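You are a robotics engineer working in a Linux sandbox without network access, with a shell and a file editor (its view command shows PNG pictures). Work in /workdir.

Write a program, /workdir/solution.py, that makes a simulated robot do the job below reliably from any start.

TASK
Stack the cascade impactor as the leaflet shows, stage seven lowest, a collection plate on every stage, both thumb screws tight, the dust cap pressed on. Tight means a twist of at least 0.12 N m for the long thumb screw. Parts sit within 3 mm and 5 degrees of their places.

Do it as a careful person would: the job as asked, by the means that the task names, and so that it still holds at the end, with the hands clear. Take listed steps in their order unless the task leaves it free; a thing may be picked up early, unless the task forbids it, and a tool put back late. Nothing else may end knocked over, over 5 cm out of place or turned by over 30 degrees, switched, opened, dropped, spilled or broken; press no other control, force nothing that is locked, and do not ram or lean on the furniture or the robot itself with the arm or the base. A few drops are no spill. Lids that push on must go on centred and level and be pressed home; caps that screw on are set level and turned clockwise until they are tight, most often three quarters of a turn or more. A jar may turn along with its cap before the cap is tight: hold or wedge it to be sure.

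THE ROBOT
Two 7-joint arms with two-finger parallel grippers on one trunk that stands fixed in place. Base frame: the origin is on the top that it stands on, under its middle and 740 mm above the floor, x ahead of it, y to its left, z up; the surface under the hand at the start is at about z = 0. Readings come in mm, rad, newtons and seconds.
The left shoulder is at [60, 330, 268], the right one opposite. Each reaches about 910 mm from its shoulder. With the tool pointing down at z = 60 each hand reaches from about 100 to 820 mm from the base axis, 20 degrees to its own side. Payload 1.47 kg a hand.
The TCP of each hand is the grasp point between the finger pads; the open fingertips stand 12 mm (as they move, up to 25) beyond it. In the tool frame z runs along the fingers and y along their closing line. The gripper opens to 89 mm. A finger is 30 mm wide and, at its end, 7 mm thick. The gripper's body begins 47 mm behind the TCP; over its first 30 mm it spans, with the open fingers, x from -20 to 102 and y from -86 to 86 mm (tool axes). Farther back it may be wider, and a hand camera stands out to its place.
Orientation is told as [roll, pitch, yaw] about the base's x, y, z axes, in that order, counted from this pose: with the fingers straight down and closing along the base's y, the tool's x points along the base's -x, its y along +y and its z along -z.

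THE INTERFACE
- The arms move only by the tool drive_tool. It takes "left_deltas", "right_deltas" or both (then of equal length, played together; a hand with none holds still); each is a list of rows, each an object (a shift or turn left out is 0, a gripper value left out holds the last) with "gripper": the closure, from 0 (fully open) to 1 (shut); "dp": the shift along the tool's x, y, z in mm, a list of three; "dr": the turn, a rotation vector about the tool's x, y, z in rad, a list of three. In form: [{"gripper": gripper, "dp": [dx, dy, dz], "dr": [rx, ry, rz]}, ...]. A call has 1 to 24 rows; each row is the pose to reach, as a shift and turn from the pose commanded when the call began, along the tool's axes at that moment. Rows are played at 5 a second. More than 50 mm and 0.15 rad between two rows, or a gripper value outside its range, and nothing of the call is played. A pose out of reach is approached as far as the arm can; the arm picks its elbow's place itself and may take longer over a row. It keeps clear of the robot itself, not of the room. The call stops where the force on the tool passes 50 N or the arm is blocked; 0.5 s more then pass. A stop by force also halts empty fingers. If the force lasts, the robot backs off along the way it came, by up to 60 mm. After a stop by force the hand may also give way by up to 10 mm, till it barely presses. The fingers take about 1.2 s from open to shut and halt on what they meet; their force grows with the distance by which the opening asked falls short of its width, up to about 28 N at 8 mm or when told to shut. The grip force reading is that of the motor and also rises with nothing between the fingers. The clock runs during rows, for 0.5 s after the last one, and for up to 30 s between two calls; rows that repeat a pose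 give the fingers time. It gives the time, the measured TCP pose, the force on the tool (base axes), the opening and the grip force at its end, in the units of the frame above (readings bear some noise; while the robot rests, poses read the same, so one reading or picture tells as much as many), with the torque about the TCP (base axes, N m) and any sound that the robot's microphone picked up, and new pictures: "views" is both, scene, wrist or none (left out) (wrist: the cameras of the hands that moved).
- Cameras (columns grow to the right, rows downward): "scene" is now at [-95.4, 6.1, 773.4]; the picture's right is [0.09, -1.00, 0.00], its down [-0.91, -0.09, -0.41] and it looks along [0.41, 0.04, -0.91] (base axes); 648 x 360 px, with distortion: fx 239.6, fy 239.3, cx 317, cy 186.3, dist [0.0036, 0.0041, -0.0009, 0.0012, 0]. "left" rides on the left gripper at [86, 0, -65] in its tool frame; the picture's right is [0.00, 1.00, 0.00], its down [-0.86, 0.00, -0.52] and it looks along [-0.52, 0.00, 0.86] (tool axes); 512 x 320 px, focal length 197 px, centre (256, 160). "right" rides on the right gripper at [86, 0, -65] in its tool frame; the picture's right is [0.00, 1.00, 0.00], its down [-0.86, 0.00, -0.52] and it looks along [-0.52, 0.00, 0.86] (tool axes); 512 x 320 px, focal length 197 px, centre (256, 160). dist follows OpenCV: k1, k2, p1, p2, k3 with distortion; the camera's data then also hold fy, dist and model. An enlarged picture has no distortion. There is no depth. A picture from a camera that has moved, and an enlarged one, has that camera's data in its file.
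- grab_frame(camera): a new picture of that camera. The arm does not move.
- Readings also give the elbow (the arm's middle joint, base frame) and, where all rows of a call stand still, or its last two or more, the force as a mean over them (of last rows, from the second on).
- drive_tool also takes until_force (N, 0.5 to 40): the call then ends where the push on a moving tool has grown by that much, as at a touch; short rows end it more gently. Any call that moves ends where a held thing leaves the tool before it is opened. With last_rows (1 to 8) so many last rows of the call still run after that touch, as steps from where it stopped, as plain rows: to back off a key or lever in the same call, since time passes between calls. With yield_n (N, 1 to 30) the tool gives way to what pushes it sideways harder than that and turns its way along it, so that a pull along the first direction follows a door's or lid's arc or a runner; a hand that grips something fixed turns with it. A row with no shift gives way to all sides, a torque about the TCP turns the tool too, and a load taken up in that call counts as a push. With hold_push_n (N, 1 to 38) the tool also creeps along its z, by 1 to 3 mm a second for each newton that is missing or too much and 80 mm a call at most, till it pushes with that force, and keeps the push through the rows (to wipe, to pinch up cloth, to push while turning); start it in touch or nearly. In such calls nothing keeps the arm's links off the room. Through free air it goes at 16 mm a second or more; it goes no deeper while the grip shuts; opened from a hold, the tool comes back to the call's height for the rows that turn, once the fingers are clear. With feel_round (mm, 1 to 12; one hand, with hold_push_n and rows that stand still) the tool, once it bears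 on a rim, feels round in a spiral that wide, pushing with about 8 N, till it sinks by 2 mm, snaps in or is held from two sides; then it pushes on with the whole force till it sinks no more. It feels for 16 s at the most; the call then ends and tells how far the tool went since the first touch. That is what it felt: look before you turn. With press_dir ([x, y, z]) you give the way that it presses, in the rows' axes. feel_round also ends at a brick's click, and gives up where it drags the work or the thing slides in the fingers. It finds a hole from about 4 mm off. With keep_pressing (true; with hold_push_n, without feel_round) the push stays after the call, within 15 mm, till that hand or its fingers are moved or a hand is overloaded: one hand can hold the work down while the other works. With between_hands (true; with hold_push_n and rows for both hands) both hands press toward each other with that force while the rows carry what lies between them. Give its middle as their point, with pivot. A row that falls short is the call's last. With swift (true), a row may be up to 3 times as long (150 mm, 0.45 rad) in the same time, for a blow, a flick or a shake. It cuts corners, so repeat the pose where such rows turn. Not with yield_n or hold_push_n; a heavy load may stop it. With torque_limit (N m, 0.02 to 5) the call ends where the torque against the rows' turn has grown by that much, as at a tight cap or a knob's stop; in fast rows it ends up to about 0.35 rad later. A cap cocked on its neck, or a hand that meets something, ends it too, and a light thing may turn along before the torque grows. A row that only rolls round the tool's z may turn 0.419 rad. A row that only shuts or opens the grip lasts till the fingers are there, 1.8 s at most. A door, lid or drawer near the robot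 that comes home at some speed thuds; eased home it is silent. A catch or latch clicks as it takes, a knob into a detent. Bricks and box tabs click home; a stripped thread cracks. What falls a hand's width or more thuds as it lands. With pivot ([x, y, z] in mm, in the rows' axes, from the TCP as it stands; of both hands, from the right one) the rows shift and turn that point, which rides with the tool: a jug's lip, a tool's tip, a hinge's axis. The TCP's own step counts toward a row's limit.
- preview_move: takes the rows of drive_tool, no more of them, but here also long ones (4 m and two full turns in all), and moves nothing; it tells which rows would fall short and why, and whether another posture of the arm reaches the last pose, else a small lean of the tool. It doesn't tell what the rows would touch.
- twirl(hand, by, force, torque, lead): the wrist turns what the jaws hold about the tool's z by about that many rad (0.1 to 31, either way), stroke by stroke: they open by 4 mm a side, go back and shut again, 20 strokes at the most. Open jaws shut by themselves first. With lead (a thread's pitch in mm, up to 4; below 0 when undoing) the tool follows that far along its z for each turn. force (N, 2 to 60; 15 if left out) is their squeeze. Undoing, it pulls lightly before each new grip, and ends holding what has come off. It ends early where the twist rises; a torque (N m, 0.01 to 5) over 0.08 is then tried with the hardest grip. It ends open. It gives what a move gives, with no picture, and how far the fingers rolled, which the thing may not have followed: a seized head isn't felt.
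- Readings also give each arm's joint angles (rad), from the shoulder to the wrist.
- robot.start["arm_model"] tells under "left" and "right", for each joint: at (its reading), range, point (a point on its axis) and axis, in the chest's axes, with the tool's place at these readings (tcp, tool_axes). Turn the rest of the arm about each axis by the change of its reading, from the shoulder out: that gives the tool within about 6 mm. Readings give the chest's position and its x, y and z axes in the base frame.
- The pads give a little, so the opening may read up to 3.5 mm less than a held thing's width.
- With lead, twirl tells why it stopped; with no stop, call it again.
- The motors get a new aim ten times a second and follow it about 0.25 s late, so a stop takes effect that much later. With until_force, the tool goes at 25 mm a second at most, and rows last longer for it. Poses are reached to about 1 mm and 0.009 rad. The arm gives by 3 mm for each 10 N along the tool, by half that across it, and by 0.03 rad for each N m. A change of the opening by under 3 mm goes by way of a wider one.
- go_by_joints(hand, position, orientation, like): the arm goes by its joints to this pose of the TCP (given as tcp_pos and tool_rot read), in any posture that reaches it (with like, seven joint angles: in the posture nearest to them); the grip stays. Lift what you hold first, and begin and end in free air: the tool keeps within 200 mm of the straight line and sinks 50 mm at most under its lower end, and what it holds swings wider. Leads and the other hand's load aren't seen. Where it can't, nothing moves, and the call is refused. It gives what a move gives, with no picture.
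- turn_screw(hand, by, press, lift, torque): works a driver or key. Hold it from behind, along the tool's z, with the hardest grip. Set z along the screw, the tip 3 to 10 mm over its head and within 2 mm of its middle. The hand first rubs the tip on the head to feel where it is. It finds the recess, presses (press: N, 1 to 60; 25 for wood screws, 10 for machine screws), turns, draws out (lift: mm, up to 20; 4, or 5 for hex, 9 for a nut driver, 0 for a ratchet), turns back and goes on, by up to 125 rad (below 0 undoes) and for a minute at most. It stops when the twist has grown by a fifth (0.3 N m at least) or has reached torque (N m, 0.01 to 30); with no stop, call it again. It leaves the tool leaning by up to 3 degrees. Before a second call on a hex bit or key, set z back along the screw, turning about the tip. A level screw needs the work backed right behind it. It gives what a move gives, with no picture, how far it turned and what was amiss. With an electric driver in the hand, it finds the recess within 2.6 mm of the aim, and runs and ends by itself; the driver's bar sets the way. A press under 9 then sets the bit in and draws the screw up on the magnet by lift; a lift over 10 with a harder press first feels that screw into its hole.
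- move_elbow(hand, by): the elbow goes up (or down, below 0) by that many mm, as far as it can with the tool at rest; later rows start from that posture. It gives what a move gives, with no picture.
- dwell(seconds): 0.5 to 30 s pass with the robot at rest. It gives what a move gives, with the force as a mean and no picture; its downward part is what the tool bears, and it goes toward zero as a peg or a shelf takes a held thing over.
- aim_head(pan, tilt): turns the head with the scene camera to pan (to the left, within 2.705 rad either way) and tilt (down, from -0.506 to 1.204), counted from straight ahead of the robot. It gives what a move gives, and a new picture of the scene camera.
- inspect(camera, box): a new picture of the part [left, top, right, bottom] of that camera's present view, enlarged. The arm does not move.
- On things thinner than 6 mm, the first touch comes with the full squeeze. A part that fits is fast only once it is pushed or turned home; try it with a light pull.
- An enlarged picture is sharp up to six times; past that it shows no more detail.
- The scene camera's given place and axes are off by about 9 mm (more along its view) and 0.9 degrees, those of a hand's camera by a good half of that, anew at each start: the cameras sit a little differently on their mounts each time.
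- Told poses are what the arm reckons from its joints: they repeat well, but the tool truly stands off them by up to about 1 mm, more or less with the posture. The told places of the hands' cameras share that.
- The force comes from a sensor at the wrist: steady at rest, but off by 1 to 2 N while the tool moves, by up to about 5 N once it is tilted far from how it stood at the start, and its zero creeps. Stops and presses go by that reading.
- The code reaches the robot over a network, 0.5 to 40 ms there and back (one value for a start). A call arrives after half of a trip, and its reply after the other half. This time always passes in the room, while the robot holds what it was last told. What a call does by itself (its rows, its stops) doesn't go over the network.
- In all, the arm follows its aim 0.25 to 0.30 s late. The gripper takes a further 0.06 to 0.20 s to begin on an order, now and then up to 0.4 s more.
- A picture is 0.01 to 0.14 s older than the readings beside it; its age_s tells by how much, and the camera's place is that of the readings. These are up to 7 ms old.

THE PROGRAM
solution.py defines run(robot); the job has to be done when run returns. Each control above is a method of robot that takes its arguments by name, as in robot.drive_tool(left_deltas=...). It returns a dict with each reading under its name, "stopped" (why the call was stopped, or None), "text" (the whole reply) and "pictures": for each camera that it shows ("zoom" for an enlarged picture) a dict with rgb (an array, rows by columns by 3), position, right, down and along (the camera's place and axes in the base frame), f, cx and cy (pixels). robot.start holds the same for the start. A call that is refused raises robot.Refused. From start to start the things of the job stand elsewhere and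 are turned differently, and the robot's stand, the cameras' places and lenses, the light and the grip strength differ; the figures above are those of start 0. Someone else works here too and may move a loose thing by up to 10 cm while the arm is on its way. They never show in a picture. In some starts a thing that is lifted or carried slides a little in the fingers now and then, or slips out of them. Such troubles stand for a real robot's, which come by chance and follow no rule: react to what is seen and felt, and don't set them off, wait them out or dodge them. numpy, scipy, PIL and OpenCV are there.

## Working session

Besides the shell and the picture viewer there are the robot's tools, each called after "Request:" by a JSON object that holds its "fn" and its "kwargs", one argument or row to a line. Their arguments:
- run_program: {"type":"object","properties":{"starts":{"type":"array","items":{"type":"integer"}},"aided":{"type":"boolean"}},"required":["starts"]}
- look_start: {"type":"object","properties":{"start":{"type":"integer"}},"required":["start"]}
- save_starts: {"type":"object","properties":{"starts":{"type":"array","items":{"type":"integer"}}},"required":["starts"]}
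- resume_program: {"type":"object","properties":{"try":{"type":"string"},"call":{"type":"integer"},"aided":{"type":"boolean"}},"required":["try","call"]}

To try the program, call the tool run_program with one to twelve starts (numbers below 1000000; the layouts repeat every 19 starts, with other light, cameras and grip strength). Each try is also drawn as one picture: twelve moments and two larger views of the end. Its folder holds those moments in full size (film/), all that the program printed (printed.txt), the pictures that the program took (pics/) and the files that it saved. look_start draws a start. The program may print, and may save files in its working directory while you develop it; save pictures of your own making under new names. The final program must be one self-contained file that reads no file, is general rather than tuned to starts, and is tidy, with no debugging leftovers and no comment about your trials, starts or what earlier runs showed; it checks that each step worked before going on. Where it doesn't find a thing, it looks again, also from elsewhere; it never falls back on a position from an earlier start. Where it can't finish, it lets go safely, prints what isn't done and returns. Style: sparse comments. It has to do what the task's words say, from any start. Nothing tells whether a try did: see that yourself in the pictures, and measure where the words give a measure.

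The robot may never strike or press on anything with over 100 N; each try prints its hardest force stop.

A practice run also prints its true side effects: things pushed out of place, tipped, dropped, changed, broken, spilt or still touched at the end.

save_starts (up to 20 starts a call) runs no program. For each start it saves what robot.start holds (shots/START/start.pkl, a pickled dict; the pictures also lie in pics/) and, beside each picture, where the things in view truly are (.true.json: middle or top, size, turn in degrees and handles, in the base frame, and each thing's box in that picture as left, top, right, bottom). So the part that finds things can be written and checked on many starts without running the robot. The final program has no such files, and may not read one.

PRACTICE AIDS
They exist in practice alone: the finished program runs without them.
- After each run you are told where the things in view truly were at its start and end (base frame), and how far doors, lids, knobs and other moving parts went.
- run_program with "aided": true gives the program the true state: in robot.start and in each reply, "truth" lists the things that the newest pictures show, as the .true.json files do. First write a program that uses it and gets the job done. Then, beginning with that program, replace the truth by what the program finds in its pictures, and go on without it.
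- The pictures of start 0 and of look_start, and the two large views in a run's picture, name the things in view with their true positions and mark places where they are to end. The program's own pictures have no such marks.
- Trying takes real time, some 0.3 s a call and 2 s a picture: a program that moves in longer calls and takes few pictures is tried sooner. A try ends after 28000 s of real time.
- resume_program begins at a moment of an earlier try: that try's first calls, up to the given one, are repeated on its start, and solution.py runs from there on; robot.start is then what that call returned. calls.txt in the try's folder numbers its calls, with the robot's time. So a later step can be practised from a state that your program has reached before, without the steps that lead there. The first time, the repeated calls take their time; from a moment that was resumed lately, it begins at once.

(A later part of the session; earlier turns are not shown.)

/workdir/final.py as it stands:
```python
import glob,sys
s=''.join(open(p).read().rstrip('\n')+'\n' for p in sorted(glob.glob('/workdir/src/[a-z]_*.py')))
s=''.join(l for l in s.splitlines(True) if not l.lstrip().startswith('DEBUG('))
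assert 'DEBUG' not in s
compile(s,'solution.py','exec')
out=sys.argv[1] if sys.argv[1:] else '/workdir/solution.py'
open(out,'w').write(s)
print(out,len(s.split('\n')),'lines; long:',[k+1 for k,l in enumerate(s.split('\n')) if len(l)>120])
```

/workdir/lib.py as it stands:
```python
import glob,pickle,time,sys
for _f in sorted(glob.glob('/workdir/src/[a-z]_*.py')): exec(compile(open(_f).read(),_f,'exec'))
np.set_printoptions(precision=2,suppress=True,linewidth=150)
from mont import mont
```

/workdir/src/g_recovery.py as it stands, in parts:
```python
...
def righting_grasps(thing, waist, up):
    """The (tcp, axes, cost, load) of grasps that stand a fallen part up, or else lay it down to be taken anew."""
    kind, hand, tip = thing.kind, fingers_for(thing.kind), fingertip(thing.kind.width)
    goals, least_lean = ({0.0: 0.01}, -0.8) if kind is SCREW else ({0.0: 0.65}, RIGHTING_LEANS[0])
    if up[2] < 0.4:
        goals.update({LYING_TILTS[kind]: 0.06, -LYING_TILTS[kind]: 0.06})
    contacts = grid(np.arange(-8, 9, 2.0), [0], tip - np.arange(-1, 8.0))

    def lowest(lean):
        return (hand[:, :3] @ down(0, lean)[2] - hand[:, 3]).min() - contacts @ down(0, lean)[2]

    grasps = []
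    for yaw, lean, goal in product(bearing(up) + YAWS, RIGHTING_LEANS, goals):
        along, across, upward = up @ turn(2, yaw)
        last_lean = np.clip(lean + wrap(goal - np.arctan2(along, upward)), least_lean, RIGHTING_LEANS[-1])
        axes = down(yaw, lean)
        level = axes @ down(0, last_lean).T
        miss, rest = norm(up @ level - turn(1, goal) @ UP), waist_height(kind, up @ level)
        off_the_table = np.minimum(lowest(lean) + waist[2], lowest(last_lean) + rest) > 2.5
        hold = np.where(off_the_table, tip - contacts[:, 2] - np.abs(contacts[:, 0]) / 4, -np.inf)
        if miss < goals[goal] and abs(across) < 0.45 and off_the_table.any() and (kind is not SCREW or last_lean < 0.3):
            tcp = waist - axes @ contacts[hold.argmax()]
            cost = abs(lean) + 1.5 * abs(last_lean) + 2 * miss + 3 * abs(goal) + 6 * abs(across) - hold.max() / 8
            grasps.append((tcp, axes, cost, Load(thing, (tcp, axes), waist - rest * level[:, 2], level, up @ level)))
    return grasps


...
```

```bash
cd /workdir && cat t70.py && cat t69.py && wc -l src/*.py
```

```text
from lib import *
for kind in (PLATE,FILTER,CAP,STAGE):
  for dz in (0,.5,1):
    w=np.array([300,0,waist_height(kind,-UP)+dz]);g=righting_grasps(Thing(kind,w),w,-UP)
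    print(kind.name,w[2],len(g),sorted({(round(x[2],1),round(np.arcsin(x[1][2,0]),2),round(x[3].lean,2),round(x[3].up[2],2)) for x in g}))
kind=PLATE;hand,tip=fingers_for(kind),fingertip(kind.width);contacts = grid(np.arange(-8, 9, 2.0), [0], tip - np.arange(-1, 8.0))
for lean in RIGHTING_LEANS: print(lean,((hand[:, :3] @ down(0, lean)[2] - hand[:, 3]).min() - contacts @ down(0, lean)[2]).max()+5)
print(repr(waist_height(PLATE,-UP)),PLATE.waist)
import sim2,lib
from sim2 import *
R,yaw,l,(wall,facing)=pickle.load(open('tmp/c253.pkl','rb'))
def attempt(kind,w,up,crowded):
    j=job(6)
    if not crowded:
        b=np.array([336,-307,0.]);j.things=[Thing(BASE,b,yaw)];j.screw_stand=[]
        j.stack=[Thing(STAGE,b+(34+18*k)*UP,colour=c) for k,c in enumerate(STAGE_ORDER)]
    for a in j.arms: a.calibrated=True
    lib.DEBUG=lambda *a:print('  ',*a) if a[0] in('lay out','aside','righting') else None
    j.fallen=Thing(kind,w);j.fallen.relayed=True
    j.grasp=lambda arm,thing,axes,tcp,wider:(arm.move(tcp,axes),arm.grip(kind.width))
    t=time.time();arm=j.take_fallen(w,up);j.put_fallen_down(arm);print(kind.name,j.fell_at,arm.load,'%.0fs'%(time.time()-t),OUT);OUT.clear()
for crowded in (0,1):
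    w=np.array([252,-190,0.]) if not crowded else np.array([330,60,0.])
    attempt(STAGE,w+13*UP,-UP,crowded);attempt(PLATE,w+5*UP,-UP,crowded);attempt(CAP,w+8*UP,-UP,crowded)
g=righting_grasps(Thing(CONE,w),w+27.7*UP,R[1][2]);print(sorted((round(x[2],1),round(x[1][2,0],2),round(x[3].lean,2),round(x[3].up[2],2)) for x in g if x[3].up[2]<.4)[:4])
   357 src/a_geometry.py
   131 src/b_parts.py
   394 src/c_vision.py
   194 src/d_arm.py
   292 src/e_bench.py
   376 src/f_handling.py
   174 src/g_recovery.py
   501 src/h_job.py
  2419 total
```

```bash
cd /workdir && sed -i 's/lowest(last_lean) + rest) > 2.5/lowest(last_lean) + rest) > 2.2/' src/g_recovery.py && cat lib.py | head -30; export OMP_NUM_THREADS=1; python3 t70.py; timeout 200 python3 t69.py
```

```text
import glob,pickle,time,sys
for _f in sorted(glob.glob('/workdir/src/[a-z]_*.py')): exec(compile(open(_f).read(),_f,'exec'))
np.set_printoptions(precision=2,suppress=True,linewidth=150)
from mont import mont
plate 5.0 24 [(np.float64(7.2), np.float64(-0.5), np.float64(1.02), np.float64(-0.05))]
plate 5.5 24 [(np.float64(7.2), np.float64(-0.5), np.float64(1.02), np.float64(-0.05))]
plate 6.0 24 [(np.float64(7.1), np.float64(-0.5), np.float64(1.02), np.float64(-0.05))]
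filter 5.0 24 [(np.float64(7.2), np.float64(-0.5), np.float64(1.02), np.float64(-0.05))]
filter 5.5 24 [(np.float64(7.2), np.float64(-0.5), np.float64(1.02), np.float64(-0.05))]
filter 6.0 24 [(np.float64(7.1), np.float64(-0.5), np.float64(1.02), np.float64(-0.05))]
cap 8.4 24 [(np.float64(6.9), np.float64(1.02), np.float64(-0.5), np.float64(-0.05))]
cap 8.9 48 [(np.float64(6.8), np.float64(1.02), np.float64(-0.5), np.float64(-0.05)), (np.float64(7.1), np.float64(-0.5), np.float64(1.02), np.float64(-0.05))]
cap 9.4 48 [(np.float64(6.7), np.float64(1.02), np.float64(-0.5), np.float64(-0.05)), (np.float64(7.1), np.float64(-0.5), np.float64(1.02), np.float64(-0.05))]
stage 13.0 48 [(np.float64(5.9), np.float64(1.02), np.float64(-0.5), np.float64(-0.05)), (np.float64(6.1), np.float64(-0.5), np.float64(1.02), np.float64(-0.05))]
stage 13.5 48 [(np.float64(5.9), np.float64(1.02), np.float64(-0.5), np.float64(-0.05)), (np.float64(6.1), np.float64(-0.5), np.float64(1.02), np.float64(-0.05))]
stage 14.0 48 [(np.float64(5.9), np.float64(1.02), np.float64(-0.5), np.float64(-0.05)), (np.float64(6.1), np.float64(-0.5), np.float64(1.02), np.float64(-0.05))]
-0.5 3.449636193639254
-0.25 4.6023502307896536
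0.0 5.5
0.25 4.6023502307896536
0.5 3.449636193639254
0.75 2.1135280642991
0.9 1.2580691124708743
1.02 0.5605056904101602
np.float64(5.0) 5.0
   righting right 6.668290899835279 48 -0.5 1.0200000000000002 [ 0.59 -0.06  0.34  2.8  -0.53  0.79 -0.46]
   lay out [ 256. -110.    0.] [-1.    0.   -0.05] 2.1447691065060552 2.5781125171818147
stage [ 256. -110.    0.] None 1s []
   righting right 7.61847302143822 24 -0.5 1.0200000000000002 [ 0.58  0.06  0.17  2.63 -0.19  0.94 -0.15]
   lay out [ 256. -110.    0.] [-1.    0.   -0.05] 2.3832182315219153 2.6048522852846694
plate [ 256. -110.    0.] None 1s []
   righting left 8.326528795653546 24 1.02 -0.49999999999999994 [ 0.53  0.99  0.45  1.46  0.55  1.29 -2.3 ]
   lay out [ 232. -122.    0.] [ 1.    0.   -0.05] 2.4461573123550475 1.5918007910956002
cap [ 232. -122.    0.] None 1s []
   righting right 6.568915050476028 48 -0.5 1.02 [0.76 0.67 0.14 1.69 0.09 1.26 0.32]
   lay out [340. -38.   0.] [-0.5  -0.86 -0.05] 2.100097001646049 3.277795853183355
stage [340. -38.   0.] None 2s []
   righting right 7.698348051925312 24 -0.5 1.02 [0.76 0.67 0.14 1.68 0.09 1.27 0.32]
   lay out [340. -26.   0.] [-0.26 -0.96 -0.05] 2.2751829683279965 3.2068551005515706
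plate [340. -26.   0.] None 2s []
   righting left 8.692234840122744 24 1.02 -0.5000000000000001 [ 0.72  0.57 -0.46  2.18  1.07  1.44 -2.85]
   lay out [328. -26.   0.] [ 1.    0.   -0.05] 2.5362310065261116 3.7062303379046666
cap [328. -26.   0.] None 0s []
[(np.float64(5.1), np.float64(0.0), np.float64(-0.01), np.float64(-0.4)), (np.float64(5.1), np.float64(0.0), np.float64(0.01), np.float64(-0.4)), (np.float64(5.7), np.float64(-0.25), np.float64(-0.26), np.float64(-0.4)), (np.float64(5.7), np.float64(-0.25), np.float64(-0.24), np.float64(-0.4))]
```

```bash
cd /workdir && cat src/g_recovery.py
```

```text
# ---------------------------------------------------------------- parts that have fallen

RIGHTING_LEANS = [-0.5, -0.25, 0.0, 0.25, 0.5, 0.75, 0.9, 1.02]
LYING_TILTS = {STAGE: 1.62, PLATE: 1.62, FILTER: 1.62, CAP: 1.62, CONE: 1.98, SCREW: 1.51}
SWEEP = 60.0


def righting_grasps(thing, waist, up):
    """The (tcp, axes, cost, load) of grasps that stand a fallen part up, or else lay it down to be taken anew."""
    kind, hand, tip = thing.kind, fingers_for(thing.kind), fingertip(thing.kind.width)
    goals, least_lean = ({0.0: 0.01}, -0.8) if kind is SCREW else ({0.0: 0.65}, RIGHTING_LEANS[0])
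    if up[2] < 0.4:
        goals.update({LYING_TILTS[kind]: 0.06, -LYING_TILTS[kind]: 0.06})
    contacts = grid(np.arange(-8, 9, 2.0), [0], tip - np.arange(-1, 8.0))

    def lowest(lean):
        return (hand[:, :3] @ down(0, lean)[2] - hand[:, 3]).min() - contacts @ down(0, lean)[2]

    grasps = []
    for yaw, lean, goal in product(bearing(up) + YAWS, RIGHTING_LEANS, goals):
        along, across, upward = up @ turn(2, yaw)
        last_lean = np.clip(lean + wrap(goal - np.arctan2(along, upward)), least_lean, RIGHTING_LEANS[-1])
        axes = down(yaw, lean)
        level = axes @ down(0, last_lean).T
        miss, rest = norm(up @ level - turn(1, goal) @ UP), waist_height(kind, up @ level)
        off_the_table = np.minimum(lowest(lean) + waist[2], lowest(last_lean) + rest) > 2.2
        hold = np.where(off_the_table, tip - contacts[:, 2] - np.abs(contacts[:, 0]) / 4, -np.inf)
        if miss < goals[goal] and abs(across) < 0.45 and off_the_table.any() and (kind is not SCREW or last_lean < 0.3):
            tcp = waist - axes @ contacts[hold.argmax()]
            cost = abs(lean) + 1.5 * abs(last_lean) + 2 * miss + 3 * abs(goal) + 6 * abs(across) - hold.max() / 8
            grasps.append((tcp, axes, cost, Load(thing, (tcp, axes), waist - rest * level[:, 2], level, up @ level)))
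    return grasps


def sweeps(kind, waist, up, blocks):
    """The (tcp, axes, cost, shift) of strokes with which shut fingertips brush a part toward open table."""
    top, strokes = waist + max(waist_height(kind, -up) - 8, 3 - waist[2]) * UP, []
    for way, yaw, lean in product(heading(YAWS), YAWS[::2], RIGHTING_LEANS[:-1]):
        axes = down(yaw, lean)
        tcp = top - (kind.width / 2 + 19) * way - fingertip(4) * axes[:, 2] + 15 * abs(lean) * UP
        if hand_fits(hand_spheres(4), tcp, tcp + SWEEP * way, axes, blocks, 4):
            room = block_distance(waist + 40 * way + np.outer([-40, 100], UP), blocks)
            strokes.append((tcp, axes, abs(lean) - np.minimum(room, [70, 150]).sum() / 20, SWEEP * way))
    return sorted(strokes, key=lambda stroke: stroke[2])[:200]


class Recovery(Handling):
    def in_the_open(self, view, points):
        """Which points of the table a view shows with nothing known on them or before them."""
        clear = self.in_sight(view, points, self.screens() + [0, 0, 0, 3])
        for height in np.arange(0, 160, 12):
            ray = points + (view.position - points) * height / view.position[2]
            clear &= block_distance(ray, self.blocks()) > 8 + height / 10
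        return clear

    def look_round(self, at):
        """Looks at a place from three sides; gives the (support, waist, axis) of the fallen part there, or None."""
        kind, arms, yaws, views = self.fallen.kind, self.arms, YAWS, []
        with suppress(Blocked):
            while len(views) < 3:
                poses = [(at + z * UP + 15 * heading(yaw), down(yaw), z / 100) for yaw in yaws for z in (150, 240)]
                way = self.reach(partial(self.plan, arms, poses, hand_spheres(FULL_OPENING), 0), FULL_OPENING)
                views.append(way.arm.close_up(at, min(kind.size + 20, 60)))
                arms, yaws = [way.arm], yaws[np.abs(wrap(yaws - yaw_of(way.axes))) > 1.4]
        if len(views) < 2:
            return None
        others = [t.at + t.kind.waist * UP for t in self.things + self.stack if t.kind.width == kind.width]
        others += [base.at + z * UP for base in self.named('base') for z in range(15, 70, 10)]
        score, waist, up = tumbled(views, kind, at, np.reshape(others, (-1, 3)))
        DEBUG('round', at, len(views), [round(score, 2)], waist, up, [has_colour(view, waist, self.fallen) for view in views])
        if score < 0.18 or not any(has_colour(view, waist, self.fallen) for view in views):
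            return None
        if abs(up[2]) > 0.97 and waist[2] < waist_height(kind, np.sign(up[2]) * UP) + 2.5:
            up = UP * (np.sign(up[2]) if kind is not CAP else -1 if hollow(views, waist) else 1)
            waist[2] = waist_height(kind, up)
        return score, waist, up

    def search(self):
        """Looks about for the fallen part and gives its pose, unless it stands ready to be taken."""
        thing, tried, poses = self.fallen, [], []
        on_the_base = [base.at + end * heading(base.yaw) + 25 * UP for base in self.named('base') for end in (50, -50)]
        self.unseen = np.maximum(self.unseen, np.exp(-apart(self.cells, self.fell_at) / 300))
        self.doubt(self.fell_at)
        for other_places in ([], on_the_base, [], []):
            view = not poses and self.look_elsewhere()
            if not view or len(self.named(thing.name)) >= self.lacking(thing.name):
                break
            for at in [*strays(view, thing, self.fell_at, partial(self.in_the_open, view)), *other_places]:
                if all(apart(at, place) > 30 for place in tried) and all(pose[0] < 0.26 for pose in poses):
                    poses += filter(None, [self.look_round(at)])
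                    tried.append(at)
        return max(poses, key=lambda pose: pose[0], default=None)

    def plan_righting(self, grasps):
        kind = self.fallen.kind
        return self.plan(self.arms, [grasp[:3] for grasp in grasps], fingers_for(kind), max(HOVER, kind.size + 35))

    def take_fallen(self, waist, up):
        """Lifts the fallen part, and gives the arm that holds it."""
        kind, grasps = self.fallen.kind, righting_grasps(self.fallen, waist, up)
        way = self.reach(partial(self.plan_righting, grasps), kind.width + FINGER_GAP)
        arm, height = way.arm, way.arm.aim[0][2]
        DEBUG('righting', way.arm.hand, way.cost, len(grasps), np.arcsin(way.axes[2, 0]), next(load for tcp, _, _, load in grasps if tcp is way.tcp).lean, way.postures[0])
        if not self.grasp(arm, Thing(kind, waist), way.axes, way.tcp, wider=4.5):
            self.failed_ways.append(way)
            raise Trouble(f'the fallen {self.fallen.name} could not be taken up')
        arm.load = next(load for tcp, _, _, load in grasps if tcp is way.tcp)
        arm.shift((height - way.tcp[2]) * UP, step=12)
        return arm

    def push_clear(self, waist, up):
        """Moves the fallen part off what hems it in, and gives the shift."""
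        if self.fallen.kind is SCREW:
            return self.pull_clear(Thing(ROD, (waist - 85 * up) * [1, 1, 0], bearing(up)))
        strokes = sweeps(self.fallen.kind, waist, up, self.blocks())
        way = self.reach(partial(self.plan, self.arms, [stroke[:3] for stroke in strokes], hand_spheres(4)), 4)
        arm, by = way.arm, next(by for tcp, _, _, by in strokes if tcp is way.tcp)
        q, reached = follow(arm.hand, arm.joints[None], way.tcp + by, way.axes)
        DEBUG('push', arm.hand, len(strokes), way.cost, by, way.tcp, way.axes[2, 0], way.postures[0], reached, self.space(arm).clearance(q))
        self.failed_ways.append(way)
        if reached[0] and self.space(arm).clearance(q)[0] > 1 and arm.move(way.tcp, step=5, until_force=4):
            arm.shift(by, step=3, until_force=6)
        by = (arm.pose[0] - way.tcp) * [0.6, 0.6, 0]
        DEBUG('pushed', by, arm.read('force'))
        arm.shift(HOVER * UP, step=15)
        return by

    def lay_out(self, arm):
        """Lays the held part so that a hand can stand it up from there, and gives the place of its waist."""
        kind = self.fallen.kind
        shape, offset = (YOKE, 70) if kind is SCREW else (kind, 0)
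        for spot, yaw in product(self.free_spots(shape, [arm]), YAWS):
            axis = turn(2, yaw) @ arm.load.up
            at = spot + offset * axis * [1, 1, 0]
            if self.room(shape, spot, np.array([yaw])) > 6:
                onward = self.plan_righting(righting_grasps(self.fallen, at + kind.width / 2 * UP, axis))
                way = onward and onward.cost < 3.3 and self.plan_release([arm], arm.load, at, [yaw])
                if way and self.approach(way):
                    DEBUG('lay out', at, axis, onward.cost, way.cost)
                    self.lower(arm, at, yaw, 10)
                    self.let_go(arm)
                    return at
        raise Blocked(f'no room to lay the {self.fallen.name} out')

    def put_fallen_down(self, arm):
        if self.fallen.kind is SCREW:
            self.fell_at = self.lay_out(arm)
        elif arm.load.up[2] < 0.4 and self.fallen.relayed:
            with suppress(Blocked):
                self.fell_at = self.lay_out(arm)
        if arm.load:
            self.set_aside(arm, {})
            self.fell_at = self.things.pop().at

    def recover(self):
        """Finds the part that has fallen, and stands it up where it has toppled; a screw stays in the hand."""
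        thing, pose = self.fallen, self.search()
        for _ in range(6):
            if not pose:
                return
            _, self.fell_at, up = pose
            if up[2] == 1:
                return self.things.append(Thing(thing.kind, self.fell_at * [1, 1, 0], colour=thing.colour))
            if not self.plan_righting(righting_grasps(thing, self.fell_at, up)):
                self.fell_at += self.push_clear(self.fell_at, up)
            else:
                arm = self.take_fallen(self.fell_at, up)
                if thing.kind is SCREW and arm.load.up[2] > 0.9:
                    return
                self.put_fallen_down(arm)
            pose = self.look_round(self.fell_at + 12 * UP) or self.search()
        raise Trouble(f'the {thing.name} does not stay upright')
```

```bash
cd /workdir && export OMP_NUM_THREADS=1 && python3 final.py && python3 lint.py solution.py | head -20; cp solution.py tmp/final_v4.py; rm -rf tmp/src_v4; cp -r src tmp/src_v4; grep -c DEBUG solution.py; wc solution.py; python3 -c "import solution"; timeout 300 python3 sim.py 0 8 2>&1 | tail -8
```

```text
/workdir/solution.py 2385 lines; long: []
unused local arm_spheres frames
unused local arm_spheres points
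unused local arm_spheres mirror
unused local follow points
unused local rectangle outward
unused local rectangle pitch
unused local grain points
unused local shade at
unused local shade z
unused local shade around
unused local detect suits
unused local detect foot
unused local tumbled places
unused local genexpr radii
unused local leaflet_blocks at
unused local leaflet_blocks yaw
unused local leaflet_blocks margin
unused local named name
unused local blocks without
unused local calibrate outward
0
  2384  14323 117969 solution.py
0 20s 564 153 pla:g1.3,relay,r pla:g1.2,relay,r pla:g2.8,relay,r
8 32s 662 176 sur:<ease [175. 354.   0.] [ 37.24 -21.5    0.  ]>,<TOUCH d -3>,<TOUCH d -5>,<TOUCH d -3>,<TOUCH d -5> bla:relay,r pla:R242/125/6,r pur:relay,r blu:relay,r pla:r1.3 gre:r1.2 pla:R47/198/4,l(-0.20)1.6 yel:l(-0.20)1.6 pla:l1.3 ora:l1.3 pla:g1.8,relay,l pla:g2.2,relay,l yok:l1.6 scr:roll5.4 tig:roll5.3 tig:roll5.1
```

Request:
{"fn": "run_program", "kwargs": {
  "starts": [266,267,268,269,270,271,272,273,274,275,276,277]
}}

```text
start 266: the program ran to its end; ended at 1124 s after 821 calls; force stops 0; side effects: none; picture: runs/050_start266/film.png
truly, at the start (base frame, mm): impactor base middle [274.0, 152.0, 38.0], turned -141.0 degrees; backup filter middle [224.0, -42.0, 5.0], turned 58.0 degrees; black jet stage middle [424.0, 207.0, 11.0], turned 10.0 degrees; collection plate middle [45.0, 236.0, 5.0], turned 32.0 degrees; purple jet stage middle [387.0, 61.0, 11.0], turned -44.0 degrees; collection plate middle [138.0, -143.0, 5.0], turned 95.0 degrees; blue jet stage middle [429.0, 472.0, 11.0], turned 144.0 degrees; collection plate middle [254.0, 285.0, 5.0], turned 144.0 degrees; green jet stage middle [350.0, -39.0, 11.0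], turned -2.0 degrees; collection plate middle [110.0, 0.0, 5.0], turned -145.0 degrees; yellow jet stage middle [675.0, 303.0, 11.0], turned 86.0 degrees; collection plate middle [95.0, 183.0, 5.0], turned -157.0 degrees; orange jet stage middle [597.0, 479.0, 11.0], turned 103.0 degrees; collection plate middle [63.0, -68.0, 5.0], turned -26.0 degrees; red jet stage middle [598.0, 233.0, 11.0], turned -133.0 degrees; collection plate middle [139.0, 75.0, 5.0], turned -140.0 degrees
truly, at the end (base frame, mm): impactor base middle [274.0, 152.0, 38.0], turned -141.0 degrees; black jet stage middle [273.0, 154.0, 45.0], turned 10.0 degrees; purple jet stage middle [273.0, 153.0, 63.0], turned -30.0 degrees; blue jet stage middle [273.0, 154.0, 81.0], turned 83.0 degrees; green jet stage middle [273.0, 154.0, 99.0], turned -47.0 degrees; yellow jet stage middle [273.0, 154.0, 117.0], turned 41.0 degrees; orange jet stage middle [274.0, 154.0, 135.0], turned 43.0 degrees; red jet stage middle [274.0, 154.0, 153.0], turned -164.0 degrees; inlet cone middle [273.0, 154.0, 191.0], turned 129.0 degrees; clamp yoke middle [272.0, 154.0, 197.0], turned -141.0 degrees; long thumb screw middle [319.0, 191.0, 143.0], turned 148.0 degrees; long thumb screw middle [225.0, 116.0, 143.0], turned -180.0 degrees; dust cap middle [273.0, 154.0, 219.0], turned -30.0 degrees; leaflet middle [578.0, -37.0, 133.0], turned -136.0 degrees
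The impactor is assembled.

start 267: the program ran to its end; ended at 1251 s after 883 calls; force stops 0; side effects: none; picture: runs/050_start267/film.png
truly, at the start (base frame, mm): impactor base middle [196.0, 150.0, 38.0], turned 135.0 degrees; backup filter middle [115.0, 62.0, 5.0], turned -46.0 degrees; black jet stage middle [405.0, 231.0, 11.0], turned 36.0 degrees; collection plate middle [256.0, 263.0, 5.0], turned 74.0 degrees; purple jet stage middle [313.0, 204.0, 11.0], turned -54.0 degrees; collection plate middle [296.0, -104.0, 5.0], turned 46.0 degrees; blue jet stage middle [469.0, 446.0, 11.0], turned 46.0 degrees; collection plate middle [-43.0, 73.0, 5.0], turned 128.0 degrees; green jet stage middle [620.0, 424.0, 11.0], turned -138.0 degrees; collection plate middle [70.0, 120.0, 5.0], turned 13.0 degrees; yellow jet stage middle [327.0, 348.0, 11.0], turned 25.0 degrees; collection plate middle [14.0, -224.0, 5.0], turned -68.0 degrees; orange jet stage middle [465.0, 324.0, 11.0], turned -110.0 degrees; collection plate middle [154.0, -37.0, 5.0], turned -71.0 degrees; red jet stage middle [549.0, 379.0, 11.0], turned 69.0 degrees; collection plate middle [538.0, 187.0, 5.0], turned -4.0 degrees
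truly, at the end (base frame, mm): impactor base middle [196.0, 149.0, 38.0], turned 135.0 degrees; black jet stage middle [198.0, 151.0, 45.0], turned 81.0 degrees; purple jet stage middle [198.0, 150.0, 63.0], turned -24.0 degrees; blue jet stage middle [198.0, 150.0, 81.0], turned 0.0 degrees; green jet stage middle [198.0, 150.0, 99.0], turned 146.0 degrees; yellow jet stage middle [198.0, 151.0, 117.0], turned -36.0 degrees; orange jet stage middle [198.0, 151.0, 135.0], turned -155.0 degrees; red jet stage middle [198.0, 151.0, 153.0], turned 8.0 degrees; inlet cone middle [198.0, 151.0, 191.0], turned 68.0 degrees; clamp yoke middle [198.0, 151.0, 197.0], turned -45.0 degrees; long thumb screw middle [239.0, 108.0, 143.0], turned 71.0 degrees; long thumb screw middle [155.0, 194.0, 143.0], turned -95.0 degrees; dust cap middle [198.0, 151.0, 219.0], turned 119.0 degrees
The impactor is assembled.

start 268: the program ran to its end; ended at 1059 s after 781 calls; force stops 0; side effects: none; picture: runs/050_start268/film.png
truly, at the start (base frame, mm): impactor base middle [367.0, 368.0, 38.0], turned 48.0 degrees; backup filter middle [224.0, 282.0, 5.0], turned 170.0 degrees; black jet stage middle [570.0, 269.0, 11.0], turned -119.0 degrees; purple jet stage middle [341.0, 513.0, 11.0], turned 13.0 degrees; collection plate middle [134.0, 229.0, 5.0], turned -121.0 degrees; blue jet stage middle [378.0, 620.0, 11.0], turned -7.0 degrees; collection plate middle [271.0, 58.0, 5.0], turned -2.0 degrees; green jet stage middle [475.0, 290.0, 11.0], turned -128.0 degrees; collection plate middle [488.0, 202.0, 5.0], turned 42.0 degrees; yellow jet stage middle [577.0, 471.0, 11.0], turned -150.0 degrees; collection plate middle [32.0, -127.0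, 5.0], turned 3.0 degrees; orange jet stage middle [622.0, 555.0, 11.0], turned -21.0 degrees; collection plate middle [435.0, 115.0, 5.0], turned 177.0 degrees; red jet stage middle [733.0, 387.0, 11.0], turned -37.0 degrees; collection plate middle [113.0, -147.0, 5.0], turned -61.0 degrees; inlet cone middle [514.0, 533.0, 31.0], turned -136.0 degrees
truly, at the end (base frame, mm): impactor base middle [367.0, 368.0, 38.0], turned 48.0 degrees; black jet stage middle [369.0, 366.0, 45.0], turned -119.0 degrees; purple jet stage middle [369.0, 366.0, 63.0], turned -61.0 degrees; blue jet stage middle [370.0, 366.0, 81.0], turned -53.0 degrees; green jet stage middle [370.0, 366.0, 99.0], turned -128.0 degrees; yellow jet stage middle [370.0, 366.0, 117.0], turned 121.0 degrees; orange jet stage middle [370.0, 366.0, 135.0], turned -52.0 degrees; red jet stage middle [370.0, 366.0, 153.0], turned -37.0 degrees; inlet cone middle [370.0, 366.0, 191.0], turned -166.0 degrees; clamp yoke middle [369.0, 366.0, 197.0], turned 48.0 degrees; long thumb screw middle [329.0, 322.0, 143.0], turned -30.0 degrees; long thumb screw middle [409.0, 410.0, 143.0], turned -13.0 degrees; dust cap middle [370.0, 366.0, 219.0], turned -68.0 degrees; leaflet middle [578.0, 41.0, 133.0], turned -136.0 degrees
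The impactor is assembled.

start 269: the program ran to its end; ended at 1253 s after 907 calls; force stops 0; side effects: none; picture: runs/050_start269/film.png
truly, at the start (base frame, mm): impactor base middle [169.0, 130.0, 38.0], turned -122.0 degrees; backup filter middle [376.0, 50.0, 5.0], turned -76.0 degrees; black jet stage middle [305.0, 385.0, 11.0], turned 84.0 degrees; collection plate middle [254.0, -18.0, 5.0], turned 106.0 degrees; collection plate middle [240.0, -167.0, 5.0], turned 171.0 degrees; collection plate middle [353.0, -44.0, 5.0], turned -120.0 degrees; green jet stage middle [365.0, 248.0, 11.0], turned -149.0 degrees; collection plate middle [295.0, 77.0, 5.0], turned 74.0 degrees; yellow jet stage middle [182.0, 298.0, 11.0], turned 130.0 degrees; collection plate middle [117.0, -62.0, 5.0], turned 9.0 degrees; orange jet stage middle [334.0, 514.0, 11.0], turned 100.0 degrees; collection plate middle [230.0, -108.0, 5.0], turned -88.0 degrees; red jet stage middle [279.0, 310.0, 11.0], turned -90.0 degrees; collection plate middle [420.0, -176.0, 5.0], turned 94.0 degrees; inlet cone middle [375.0, 129.0, 31.0], turned -153.0 degrees; clamp yoke middle [392.0, 385.0, 6.0], turned 88.0 degrees
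truly, at the end (base frame, mm): impactor base middle [169.0, 130.0, 38.0], turned -123.0 degrees; black jet stage middle [167.0, 131.0, 45.0], turned -18.0 degrees; purple jet stage middle [167.0, 131.0, 63.0], turned -40.0 degrees; blue jet stage middle [167.0, 130.0, 81.0], turned 179.0 degrees; green jet stage middle [167.0, 130.0, 99.0], turned -159.0 degrees; yellow jet stage middle [167.0, 131.0, 117.0], turned 86.0 degrees; orange jet stage middle [167.0, 131.0, 135.0], turned 41.0 degrees; red jet stage middle [167.0, 131.0, 153.0], turned -105.0 degrees; inlet cone middle [167.0, 130.0, 191.0], turned 177.0 degrees; clamp yoke middle [167.0, 131.0, 197.0], turned -123.0 degrees; long thumb screw middle [134.0, 81.0, 143.0], turned -78.0 degrees; long thumb screw middle [199.0, 182.0, 143.0], turned -137.0 degrees; dust cap middle [167.0, 130.0, 220.0], turned 136.0 degrees
The impactor is assembled.

start 270: the program ran to its end; ended at 1037 s after 740 calls; force stops 0; side effects: none; picture: runs/050_start270/film.png
truly, at the start (base frame, mm): impactor base middle [260.0, 164.0, 38.0], turned -130.0 degrees; backup filter middle [124.0, -14.0, 5.0], turned -28.0 degrees; black jet stage middle [401.0, 248.0, 11.0], turned 133.0 degrees; collection plate middle [195.0, -81.0, 5.0], turned 147.0 degrees; purple jet stage middle [349.0, 413.0, 11.0], turned -138.0 degrees; collection plate middle [233.0, -156.0, 5.0], turned 33.0 degrees; blue jet stage middle [267.0, 349.0, 11.0], turned -28.0 degrees; collection plate middle [285.0, -95.0, 5.0], turned -43.0 degrees; green jet stage middle [204.0, 285.0, 11.0], turned -132.0 degrees; collection plate middle [441.0, 190.0, 5.0], turned 157.0 degrees; yellow jet stage middle [567.0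, 165.0, 11.0], turned -66.0 degrees; orange jet stage middle [443.0, 347.0, 11.0], turned 134.0 degrees; collection plate middle [121.0, -121.0, 5.0], turned -43.0 degrees; red jet stage middle [621.0, 386.0, 11.0], turned -5.0 degrees; collection plate middle [35.0, 177.0, 5.0], turned -84.0 degrees; inlet cone middle [370.0, -6.0, 31.0], turned -142.0 degrees
truly, at the end (base frame, mm): impactor base middle [260.0, 164.0, 38.0], turned -130.0 degrees; black jet stage middle [258.0, 165.0, 45.0], turned 103.0 degrees; purple jet stage middle [258.0, 165.0, 63.0], turned 132.0 degrees; blue jet stage middle [259.0, 165.0, 81.0], turned -43.0 degrees; green jet stage middle [259.0, 165.0, 99.0], turned -103.0 degrees; yellow jet stage middle [259.0, 165.0, 117.0], turned -111.0 degrees; orange jet stage middle [258.0, 165.0, 135.0], turned 88.0 degrees; red jet stage middle [258.0, 165.0, 153.0], turned -50.0 degrees; inlet cone middle [258.0, 165.0, 191.0], turned -157.0 degrees; clamp yoke middle [258.0, 165.0, 197.0], turned -130.0 degrees; long thumb screw middle [296.0, 211.0, 143.0], turned -12.0 degrees; long thumb screw middle [219.0, 119.0, 143.0], turned -174.0 degrees; dust cap middle [258.0, 165.0, 219.0], turned 9.0 degrees
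The impactor is assembled.

start 271: the program ran to its end; ended at 1126 s after 815 calls; force stops 0; side effects: none; picture: runs/050_start271/film.png
truly, at the start (base frame, mm): impactor base middle [202.0, -53.0, 38.0], turned -93.0 degrees; backup filter middle [380.0, -108.0, 5.0], turned -163.0 degrees; black jet stage middle [295.0, 215.0, 11.0], turned 28.0 degrees; collection plate middle [94.0, -209.0, 5.0], turned 149.0 degrees; purple jet stage middle [196.0, 253.0, 11.0], turned -74.0 degrees; blue jet stage middle [171.0, 390.0, 11.0], turned 21.0 degrees; collection plate middle [358.0, -351.0, 5.0], turned -127.0 degrees; green jet stage middle [418.0, 103.0, 11.0], turned 90.0 degrees; collection plate middle [212.0, -252.0, 5.0], turned -108.0 degrees; yellow jet stage middle [91.0, 147.0, 11.0], turned -155.0 degrees; collection plate middle [58.0, -122.0, 5.0], turned -96.0 degrees; orange jet stage middle [384.0, 280.0, 11.0], turned 87.0 degrees; collection plate middle [254.0, -394.0, 5.0], turned 167.0 degrees; red jet stage middle [225.0, 100.0, 11.0], turned -80.0 degrees; collection plate middle [190.0, -331.0, 5.0], turned 3.0 degrees; inlet cone middle [503.0, 130.0, 31.0], turned 43.0 degrees
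truly, at the end (base frame, mm): impactor base middle [202.0, -54.0, 38.0], turned -94.0 degrees; black jet stage middle [199.0, -53.0, 45.0], turned 13.0 degrees; purple jet stage middle [199.0, -54.0, 63.0], turned -30.0 degrees; blue jet stage middle [199.0, -53.0, 81.0], turned -85.0 degrees; green jet stage middle [199.0, -53.0, 99.0], turned 0.0 degrees; yellow jet stage middle [199.0, -53.0, 117.0], turned 114.0 degrees; orange jet stage middle [199.0, -53.0, 135.0], turned 26.0 degrees; red jet stage middle [199.0, -53.0, 153.0], turned -51.0 degrees; inlet cone middle [199.0, -54.0, 191.0], turned 43.0 degrees; clamp yoke middle [199.0, -53.0, 197.0], turned 87.0 degrees; long thumb screw middle [195.0, -113.0, 143.0], turned 78.0 degrees; long thumb screw middle [203.0, 6.0, 143.0], turned 49.0 degrees; dust cap middle [199.0, -54.0, 219.0], turned 72.0 degrees
The impactor is assembled.

start 272: the program ran to its end; ended at 1048 s after 759 calls; force stops 0; side effects: none; picture: runs/050_start272/film.png
truly, at the start (base frame, mm): impactor base middle [338.0, -305.0, 38.0], turned -51.0 degrees; backup filter middle [677.0, -371.0, 5.0], turned -177.0 degrees; black jet stage middle [199.0, -87.0, 11.0], turned -45.0 degrees; collection plate middle [426.0, -72.0, 5.0], turned -39.0 degrees; purple jet stage middle [200.0, -187.0, 11.0], turned 53.0 degrees; collection plate middle [480.0, -391.0, 5.0], turned 148.0 degrees; blue jet stage middle [185.0, 74.0, 11.0], turned -20.0 degrees; collection plate middle [463.0, -470.0, 5.0], turned 116.0 degrees; green jet stage middle [371.0, -124.0, 11.0], turned -153.0 degrees; yellow jet stage middle [0.0, -144.0, 11.0], turned 117.0 degrees; collection plate middle [556.0, -353.0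, 5.0], turned -66.0 degrees; orange jet stage middle [106.0, -34.0, 11.0], turned -106.0 degrees; collection plate middle [672.0, -491.0, 5.0], turned 19.0 degrees; collection plate middle [340.0, -514.0, 5.0], turned 172.0 degrees; inlet cone middle [281.0, 33.0, 31.0], turned 2.0 degrees; clamp yoke middle [485.0, -215.0, 6.0], turned 90.0 degrees
truly, at the end (base frame, mm): impactor base middle [337.0, -305.0, 38.0], turned -51.0 degrees; black jet stage middle [336.0, -307.0, 45.0], turned -105.0 degrees; purple jet stage middle [336.0, -307.0, 63.0], turned 52.0 degrees; blue jet stage middle [336.0, -308.0, 81.0], turned -110.0 degrees; green jet stage middle [337.0, -307.0, 99.0], turned 177.0 degrees; yellow jet stage middle [337.0, -307.0, 117.0], turned 72.0 degrees; orange jet stage middle [336.0, -307.0, 135.0], turned 180.0 degrees; red jet stage middle [336.0, -307.0, 153.0], turned -73.0 degrees; inlet cone middle [336.0, -307.0, 191.0], turned -28.0 degrees; clamp yoke middle [336.0, -307.0, 197.0], turned -51.0 degrees; long thumb screw middle [298.0, -260.0, 143.0], turned 19.0 degrees; long thumb screw middle [373.0, -354.0, 143.0], turned -69.0 degrees; dust cap middle [336.0, -307.0, 219.0], turned -169.0 degrees
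The impactor is assembled.

start 273: the program ran to its end; ended at 1046 s after 769 calls; force stops 0; side effects: none; picture: runs/050_start273/film.png
truly, at the start (base frame, mm): impactor base middle [313.0, 238.0, 38.0], turned -135.0 degrees; backup filter middle [216.0, 323.0, 5.0], turned -38.0 degrees; black jet stage middle [281.0, 403.0, 11.0], turned -147.0 degrees; collection plate middle [172.0, 132.0, 5.0], turned -57.0 degrees; purple jet stage middle [451.0, 118.0, 11.0], turned -19.0 degrees; collection plate middle [289.0, 56.0, 5.0], turned 121.0 degrees; blue jet stage middle [480.0, 504.0, 11.0], turned -129.0 degrees; collection plate middle [254.0, -37.0, 5.0], turned -158.0 degrees; green jet stage middle [688.0, 463.0, 11.0], turned -39.0 degrees; collection plate middle [57.0, 173.0, 5.0], turned 108.0 degrees; yellow jet stage middle [592.0, 344.0, 11.0], turned -1.0 degrees; collection plate middle [100.0, -158.0, 5.0], turned 57.0 degrees; orange jet stage middle [570.0, 461.0, 11.0], turned 46.0 degrees; collection plate middle [-7.0, 208.0, 5.0], turned -40.0 degrees; red jet stage middle [491.0, 296.0, 11.0], turned -104.0 degrees; collection plate middle [529.0, 188.0, 5.0], turned -37.0 degrees
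truly, at the end (base frame, mm): impactor base middle [313.0, 238.0, 38.0], turned -135.0 degrees; black jet stage middle [312.0, 240.0, 45.0], turned -162.0 degrees; purple jet stage middle [312.0, 239.0, 63.0], turned -64.0 degrees; blue jet stage middle [311.0, 239.0, 81.0], turned -114.0 degrees; green jet stage middle [311.0, 239.0, 99.0], turned -68.0 degrees; yellow jet stage middle [311.0, 239.0, 117.0], turned -15.0 degrees; orange jet stage middle [311.0, 239.0, 135.0], turned 16.0 degrees; red jet stage middle [311.0, 239.0, 153.0], turned -148.0 degrees; inlet cone middle [311.0, 239.0, 191.0], turned 18.0 degrees; clamp yoke middle [311.0, 240.0, 197.0], turned -135.0 degrees; long thumb screw middle [269.0, 197.0, 143.0], turned -91.0 degrees; long thumb screw middle [353.0, 282.0, 143.0], turned -76.0 degrees; dust cap middle [311.0, 239.0, 220.0], turned -101.0 degrees; screw stand middle [153.0, 29.0, 30.0], turned -51.0 degrees
The impactor is assembled.

start 274: the program ran to its end; ended at 1473 s after 1031 calls; force stops 0; side effects: none; picture: runs/050_start274/film.png
truly, at the start (base frame, mm): impactor base middle [175.0, 354.0, 38.0], turned 89.0 degrees; backup filter middle [178.0, 173.0, 5.0], turned 145.0 degrees; black jet stage middle [362.0, 683.0, 11.0], turned -96.0 degrees; collection plate middle [80.0, -61.0, 5.0], turned -153.0 degrees; purple jet stage middle [247.0, 530.0, 11.0], turned 108.0 degrees; collection plate middle [164.0, -23.0, 5.0], turned -27.0 degrees; blue jet stage middle [112.0, 650.0, 11.0], turned -129.0 degrees; collection plate middle [299.0, -126.0, 5.0], turned -120.0 degrees; green jet stage middle [360.0, 183.0, 11.0], turned 178.0 degrees; collection plate middle [77.0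, -205.0, 5.0], turned 124.0 degrees; yellow jet stage middle [76.0, 543.0, 11.0], turned -60.0 degrees; collection plate middle [286.0, 6.0, 5.0], turned -54.0 degrees; orange jet stage middle [221.0, 676.0, 11.0], turned -78.0 degrees; collection plate middle [67.0, 183.0, 5.0], turned -170.0 degrees; red jet stage middle [252.0, 155.0, 11.0], turned 175.0 degrees; collection plate middle [355.0, 55.0, 5.0], turned 25.0 degrees
truly, at the end (base frame, mm): impactor base middle [204.0, 331.0, 38.0], turned 88.0 degrees; black jet stage middle [206.0, 331.0, 45.0], turned 99.0 degrees; purple jet stage middle [206.0, 331.0, 63.0], turned -70.0 degrees; blue jet stage middle [206.0, 331.0, 81.0], turned -15.0 degrees; green jet stage middle [205.0, 331.0, 99.0], turned 164.0 degrees; yellow jet stage middle [205.0, 331.0, 117.0], turned -150.0 degrees; orange jet stage middle [205.0, 331.0, 135.0], turned -116.0 degrees; red jet stage middle [205.0, 331.0, 153.0], turned -96.0 degrees; inlet cone middle [205.0, 331.0, 191.0], turned -38.0 degrees; clamp yoke middle [206.0, 331.0, 197.0], turned -92.0 degrees; long thumb screw middle [204.0, 271.0, 143.0], turned -20.0 degrees; long thumb screw middle [208.0, 390.0, 143.0], turned 61.0 degrees; dust cap middle [205.0, 331.0, 219.0], turned 47.0 degrees; leaflet middle [580.0, 262.0, 133.0], turned -91.0 degrees
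blue stage: the blue stage has slipped out
orange stage: the orange stage has slipped out
The impactor is assembled.

start 275: the program ran to its end; ended at 1173 s after 825 calls; force stops 0; side effects: none; picture: runs/050_start275/film.png
truly, at the start (base frame, mm): impactor base middle [226.0, 129.0, 38.0], turned -95.0 degrees; backup filter middle [297.0, -75.0, 5.0], turned 56.0 degrees; black jet stage middle [120.0, 120.0, 11.0], turned -95.0 degrees; collection plate middle [226.0, -105.0, 5.0], turned -67.0 degrees; purple jet stage middle [111.0, -23.0, 11.0], turned -124.0 degrees; collection plate middle [330.0, -222.0, 5.0], turned 99.0 degrees; blue jet stage middle [495.0, 323.0, 11.0], turned -95.0 degrees; collection plate middle [332.0, -313.0, 5.0], turned 179.0 degrees; green jet stage middle [385.0, 163.0, 11.0], turned 54.0 degrees; collection plate middle [297.0, -150.0, 5.0], turned -99.0 degrees; yellow jet stage middle [315.0, 271.0, 11.0], turned -85.0 degrees; collection plate middle [128.0, -127.0, 5.0], turned 91.0 degrees; orange jet stage middle [307.0, 552.0, 11.0], turned 143.0 degrees; collection plate middle [161.0, -358.0, 5.0], turned 65.0 degrees; red jet stage middle [210.0, 434.0, 11.0], turned 100.0 degrees; collection plate middle [391.0, 22.0, 5.0], turned 29.0 degrees
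truly, at the end (base frame, mm): impactor base middle [226.0, 128.0, 38.0], turned -95.0 degrees; black jet stage middle [223.0, 128.0, 45.0], turned -34.0 degrees; purple jet stage middle [223.0, 128.0, 63.0], turned -109.0 degrees; blue jet stage middle [224.0, 128.0, 81.0], turned 100.0 degrees; green jet stage middle [224.0, 128.0, 99.0], turned 99.0 degrees; yellow jet stage middle [223.0, 128.0, 117.0], turned -56.0 degrees; orange jet stage middle [224.0, 128.0, 135.0], turned 53.0 degrees; red jet stage middle [224.0, 127.0, 153.0], turned 40.0 degrees; inlet cone middle [223.0, 127.0, 191.0], turned -109.0 degrees; clamp yoke middle [223.0, 128.0, 197.0], turned -94.0 degrees; long thumb screw middle [218.0, 69.0, 143.0], turned -98.0 degrees; long thumb screw middle [228.0, 188.0, 143.0], turned -140.0 degrees; dust cap middle [224.0, 127.0, 220.0], turned 31.0 degrees; leaflet middle [575.0, 53.0, 133.0], turned -99.0 degrees; screw stand middle [103.0, -225.0, 30.0], turned 7.0 degrees
The impactor is assembled.

start 276: the program ran to its end; ended at 1091 s after 780 calls; force stops 0; side effects: none; picture: runs/050_start276/film.png
truly, at the start (base frame, mm): impactor base middle [290.0, 271.0, 38.0], turned -108.0 degrees; backup filter middle [345.0, 87.0, 5.0], turned -26.0 degrees; black jet stage middle [688.0, 429.0, 11.0], turned -114.0 degrees; collection plate middle [505.0, 137.0, 5.0], turned 110.0 degrees; purple jet stage middle [325.0, 468.0, 11.0], turned -123.0 degrees; collection plate middle [289.0, 33.0, 5.0], turned -83.0 degrees; blue jet stage middle [518.0, 605.0, 11.0], turned -46.0 degrees; collection plate middle [-138.0, 59.0, 5.0], turned 5.0 degrees; green jet stage middle [550.0, 214.0, 11.0], turned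 8.0 degrees; collection plate middle [245.0, 107.0, 5.0], turned 58.0 degrees; yellow jet stage middle [441.0, 524.0, 11.0], turned -35.0 degrees; collection plate middle [403.0, 45.0, 5.0], turned -83.0 degrees; orange jet stage middle [425.0, 377.0, 11.0], turned -76.0 degrees; collection plate middle [44.0, 132.0, 5.0], turned 126.0 degrees; red jet stage middle [525.0, 328.0, 11.0], turned 66.0 degrees; collection plate middle [291.0, -87.0, 5.0], turned -134.0 degrees
truly, at the end (base frame, mm): impactor base middle [290.0, 271.0, 38.0], turned -108.0 degrees; black jet stage middle [288.0, 271.0, 45.0], turned -163.0 degrees; purple jet stage middle [288.0, 271.0, 63.0], turned -138.0 degrees; blue jet stage middle [289.0, 270.0, 81.0], turned -91.0 degrees; green jet stage middle [289.0, 270.0, 99.0], turned 8.0 degrees; yellow jet stage middle [288.0, 270.0, 117.0], turned -81.0 degrees; orange jet stage middle [289.0, 270.0, 135.0], turned -106.0 degrees; red jet stage middle [289.0, 270.0, 153.0], turned 51.0 degrees; inlet cone middle [289.0, 271.0, 191.0], turned 7.0 degrees; clamp yoke middle [288.0, 272.0, 197.0], turned -108.0 degrees; long thumb screw middle [307.0, 329.0, 143.0], turned -29.0 degrees; long thumb screw middle [269.0, 215.0, 143.0], turned -95.0 degrees; dust cap middle [289.0, 270.0, 220.0], turned -62.0 degrees
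black stage: the black stage has slipped out
The impactor is assembled.

start 277: the program ran to its end; ended at 1851 s after 1072 calls; force stops 0; side effects: pressed on wallx- with the arm or base; picture: runs/050_start277/film.png
truly, at the start (base frame, mm): impactor base middle [322.0, 229.0, 38.0], turned -142.0 degrees; backup filter middle [134.0, 264.0, 5.0], turned 131.0 degrees; black jet stage middle [466.0, 532.0, 11.0], turned 74.0 degrees; collection plate middle [85.0, 149.0, 5.0], turned -168.0 degrees; purple jet stage middle [447.0, 420.0, 11.0], turned 39.0 degrees; collection plate middle [243.0, 297.0, 5.0], turned -28.0 degrees; blue jet stage middle [606.0, 255.0, 11.0], turned 163.0 degrees; collection plate middle [286.0, 56.0, 5.0], turned -122.0 degrees; green jet stage middle [474.0, 314.0, 11.0], turned -24.0 degrees; collection plate middle [356.0, -36.0, 5.0], turned -77.0 degrees; yellow jet stage middle [275.0, 391.0, 11.0], turned -127.0 degrees; collection plate middle [390.0, 36.0, 5.0], turned -94.0 degrees; orange jet stage middle [598.0, 491.0, 11.0], turned 7.0 degrees; collection plate middle [-48.0, 103.0, 5.0], turned -128.0 degrees; red jet stage middle [471.0, 121.0, 11.0], turned 117.0 degrees; collection plate middle [218.0, 100.0, 5.0], turned 22.0 degrees
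truly, at the end (base frame, mm): impactor base middle [322.0, 229.0, 38.0], turned -142.0 degrees; backup filter middle [134.0, 323.0, 5.0], turned 131.0 degrees; black jet stage middle [466.0, 532.0, 11.0], turned 74.0 degrees; collection plate middle [85.0, 149.0, 5.0], turned -168.0 degrees; purple jet stage middle [447.0, 420.0, 11.0], turned 39.0 degrees; collection plate middle [243.0, 297.0, 5.0], turned -28.0 degrees; blue jet stage middle [606.0, 255.0, 11.0], turned 163.0 degrees; collection plate middle [286.0, 56.0, 5.0], turned -122.0 degrees; green jet stage middle [474.0, 314.0, 11.0], turned -24.0 degrees; collection plate middle [356.0, -36.0, 5.0], turned -77.0 degrees; yellow jet stage middle [275.0, 391.0, 11.0], turned -127.0 degrees; collection plate middle [390.0, 36.0, 5.0], turned -94.0 degrees; orange jet stage middle [598.0, 491.0, 11.0], turned 7.0 degrees; collection plate middle [-48.0, 103.0, 5.0], turned -128.0 degrees; red jet stage middle [471.0, 121.0, 11.0], turned 117.0 degrees; collection plate middle [218.0, 100.0, 5.0], turned 22.0 degrees
filter: the filter is nowhere to be seen
filter: the filter is nowhere to be seen
filter: the right arm was stopped: stopped (right hand): the arm was blocked (upper arm on something outside); the commanded pose is now the measured one
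filter: the right arm was stopped: stopped (right hand): the arm was blocked (forearm on something outside); the commanded pose is now the measured one
filter: the right arm was stopped: stopped (right hand): the arm was blocked (forearm on something outside); the commanded pose is now the measured one
filter: the filter is nowhere to be seen
filter: the right arm was stopped: stopped (right hand): the arm was blocked (forearm on something outside); the commanded pose is now the measured one
filter: the right arm was stopped: stopped (right hand): the arm was blocked (upper arm on something outside); the commanded pose is now the measured one
Stopped: gave up after 8 attempts. Not done: filter, black stage, plate, purple stage, plate, blue stage, plate, green stage, plate, yellow stage, plate, orange stage, plate, red stage, plate, cone, yoke, screw, screwing in, screw, screwing in, tightening, tightening, cap, pressing the cap.
```

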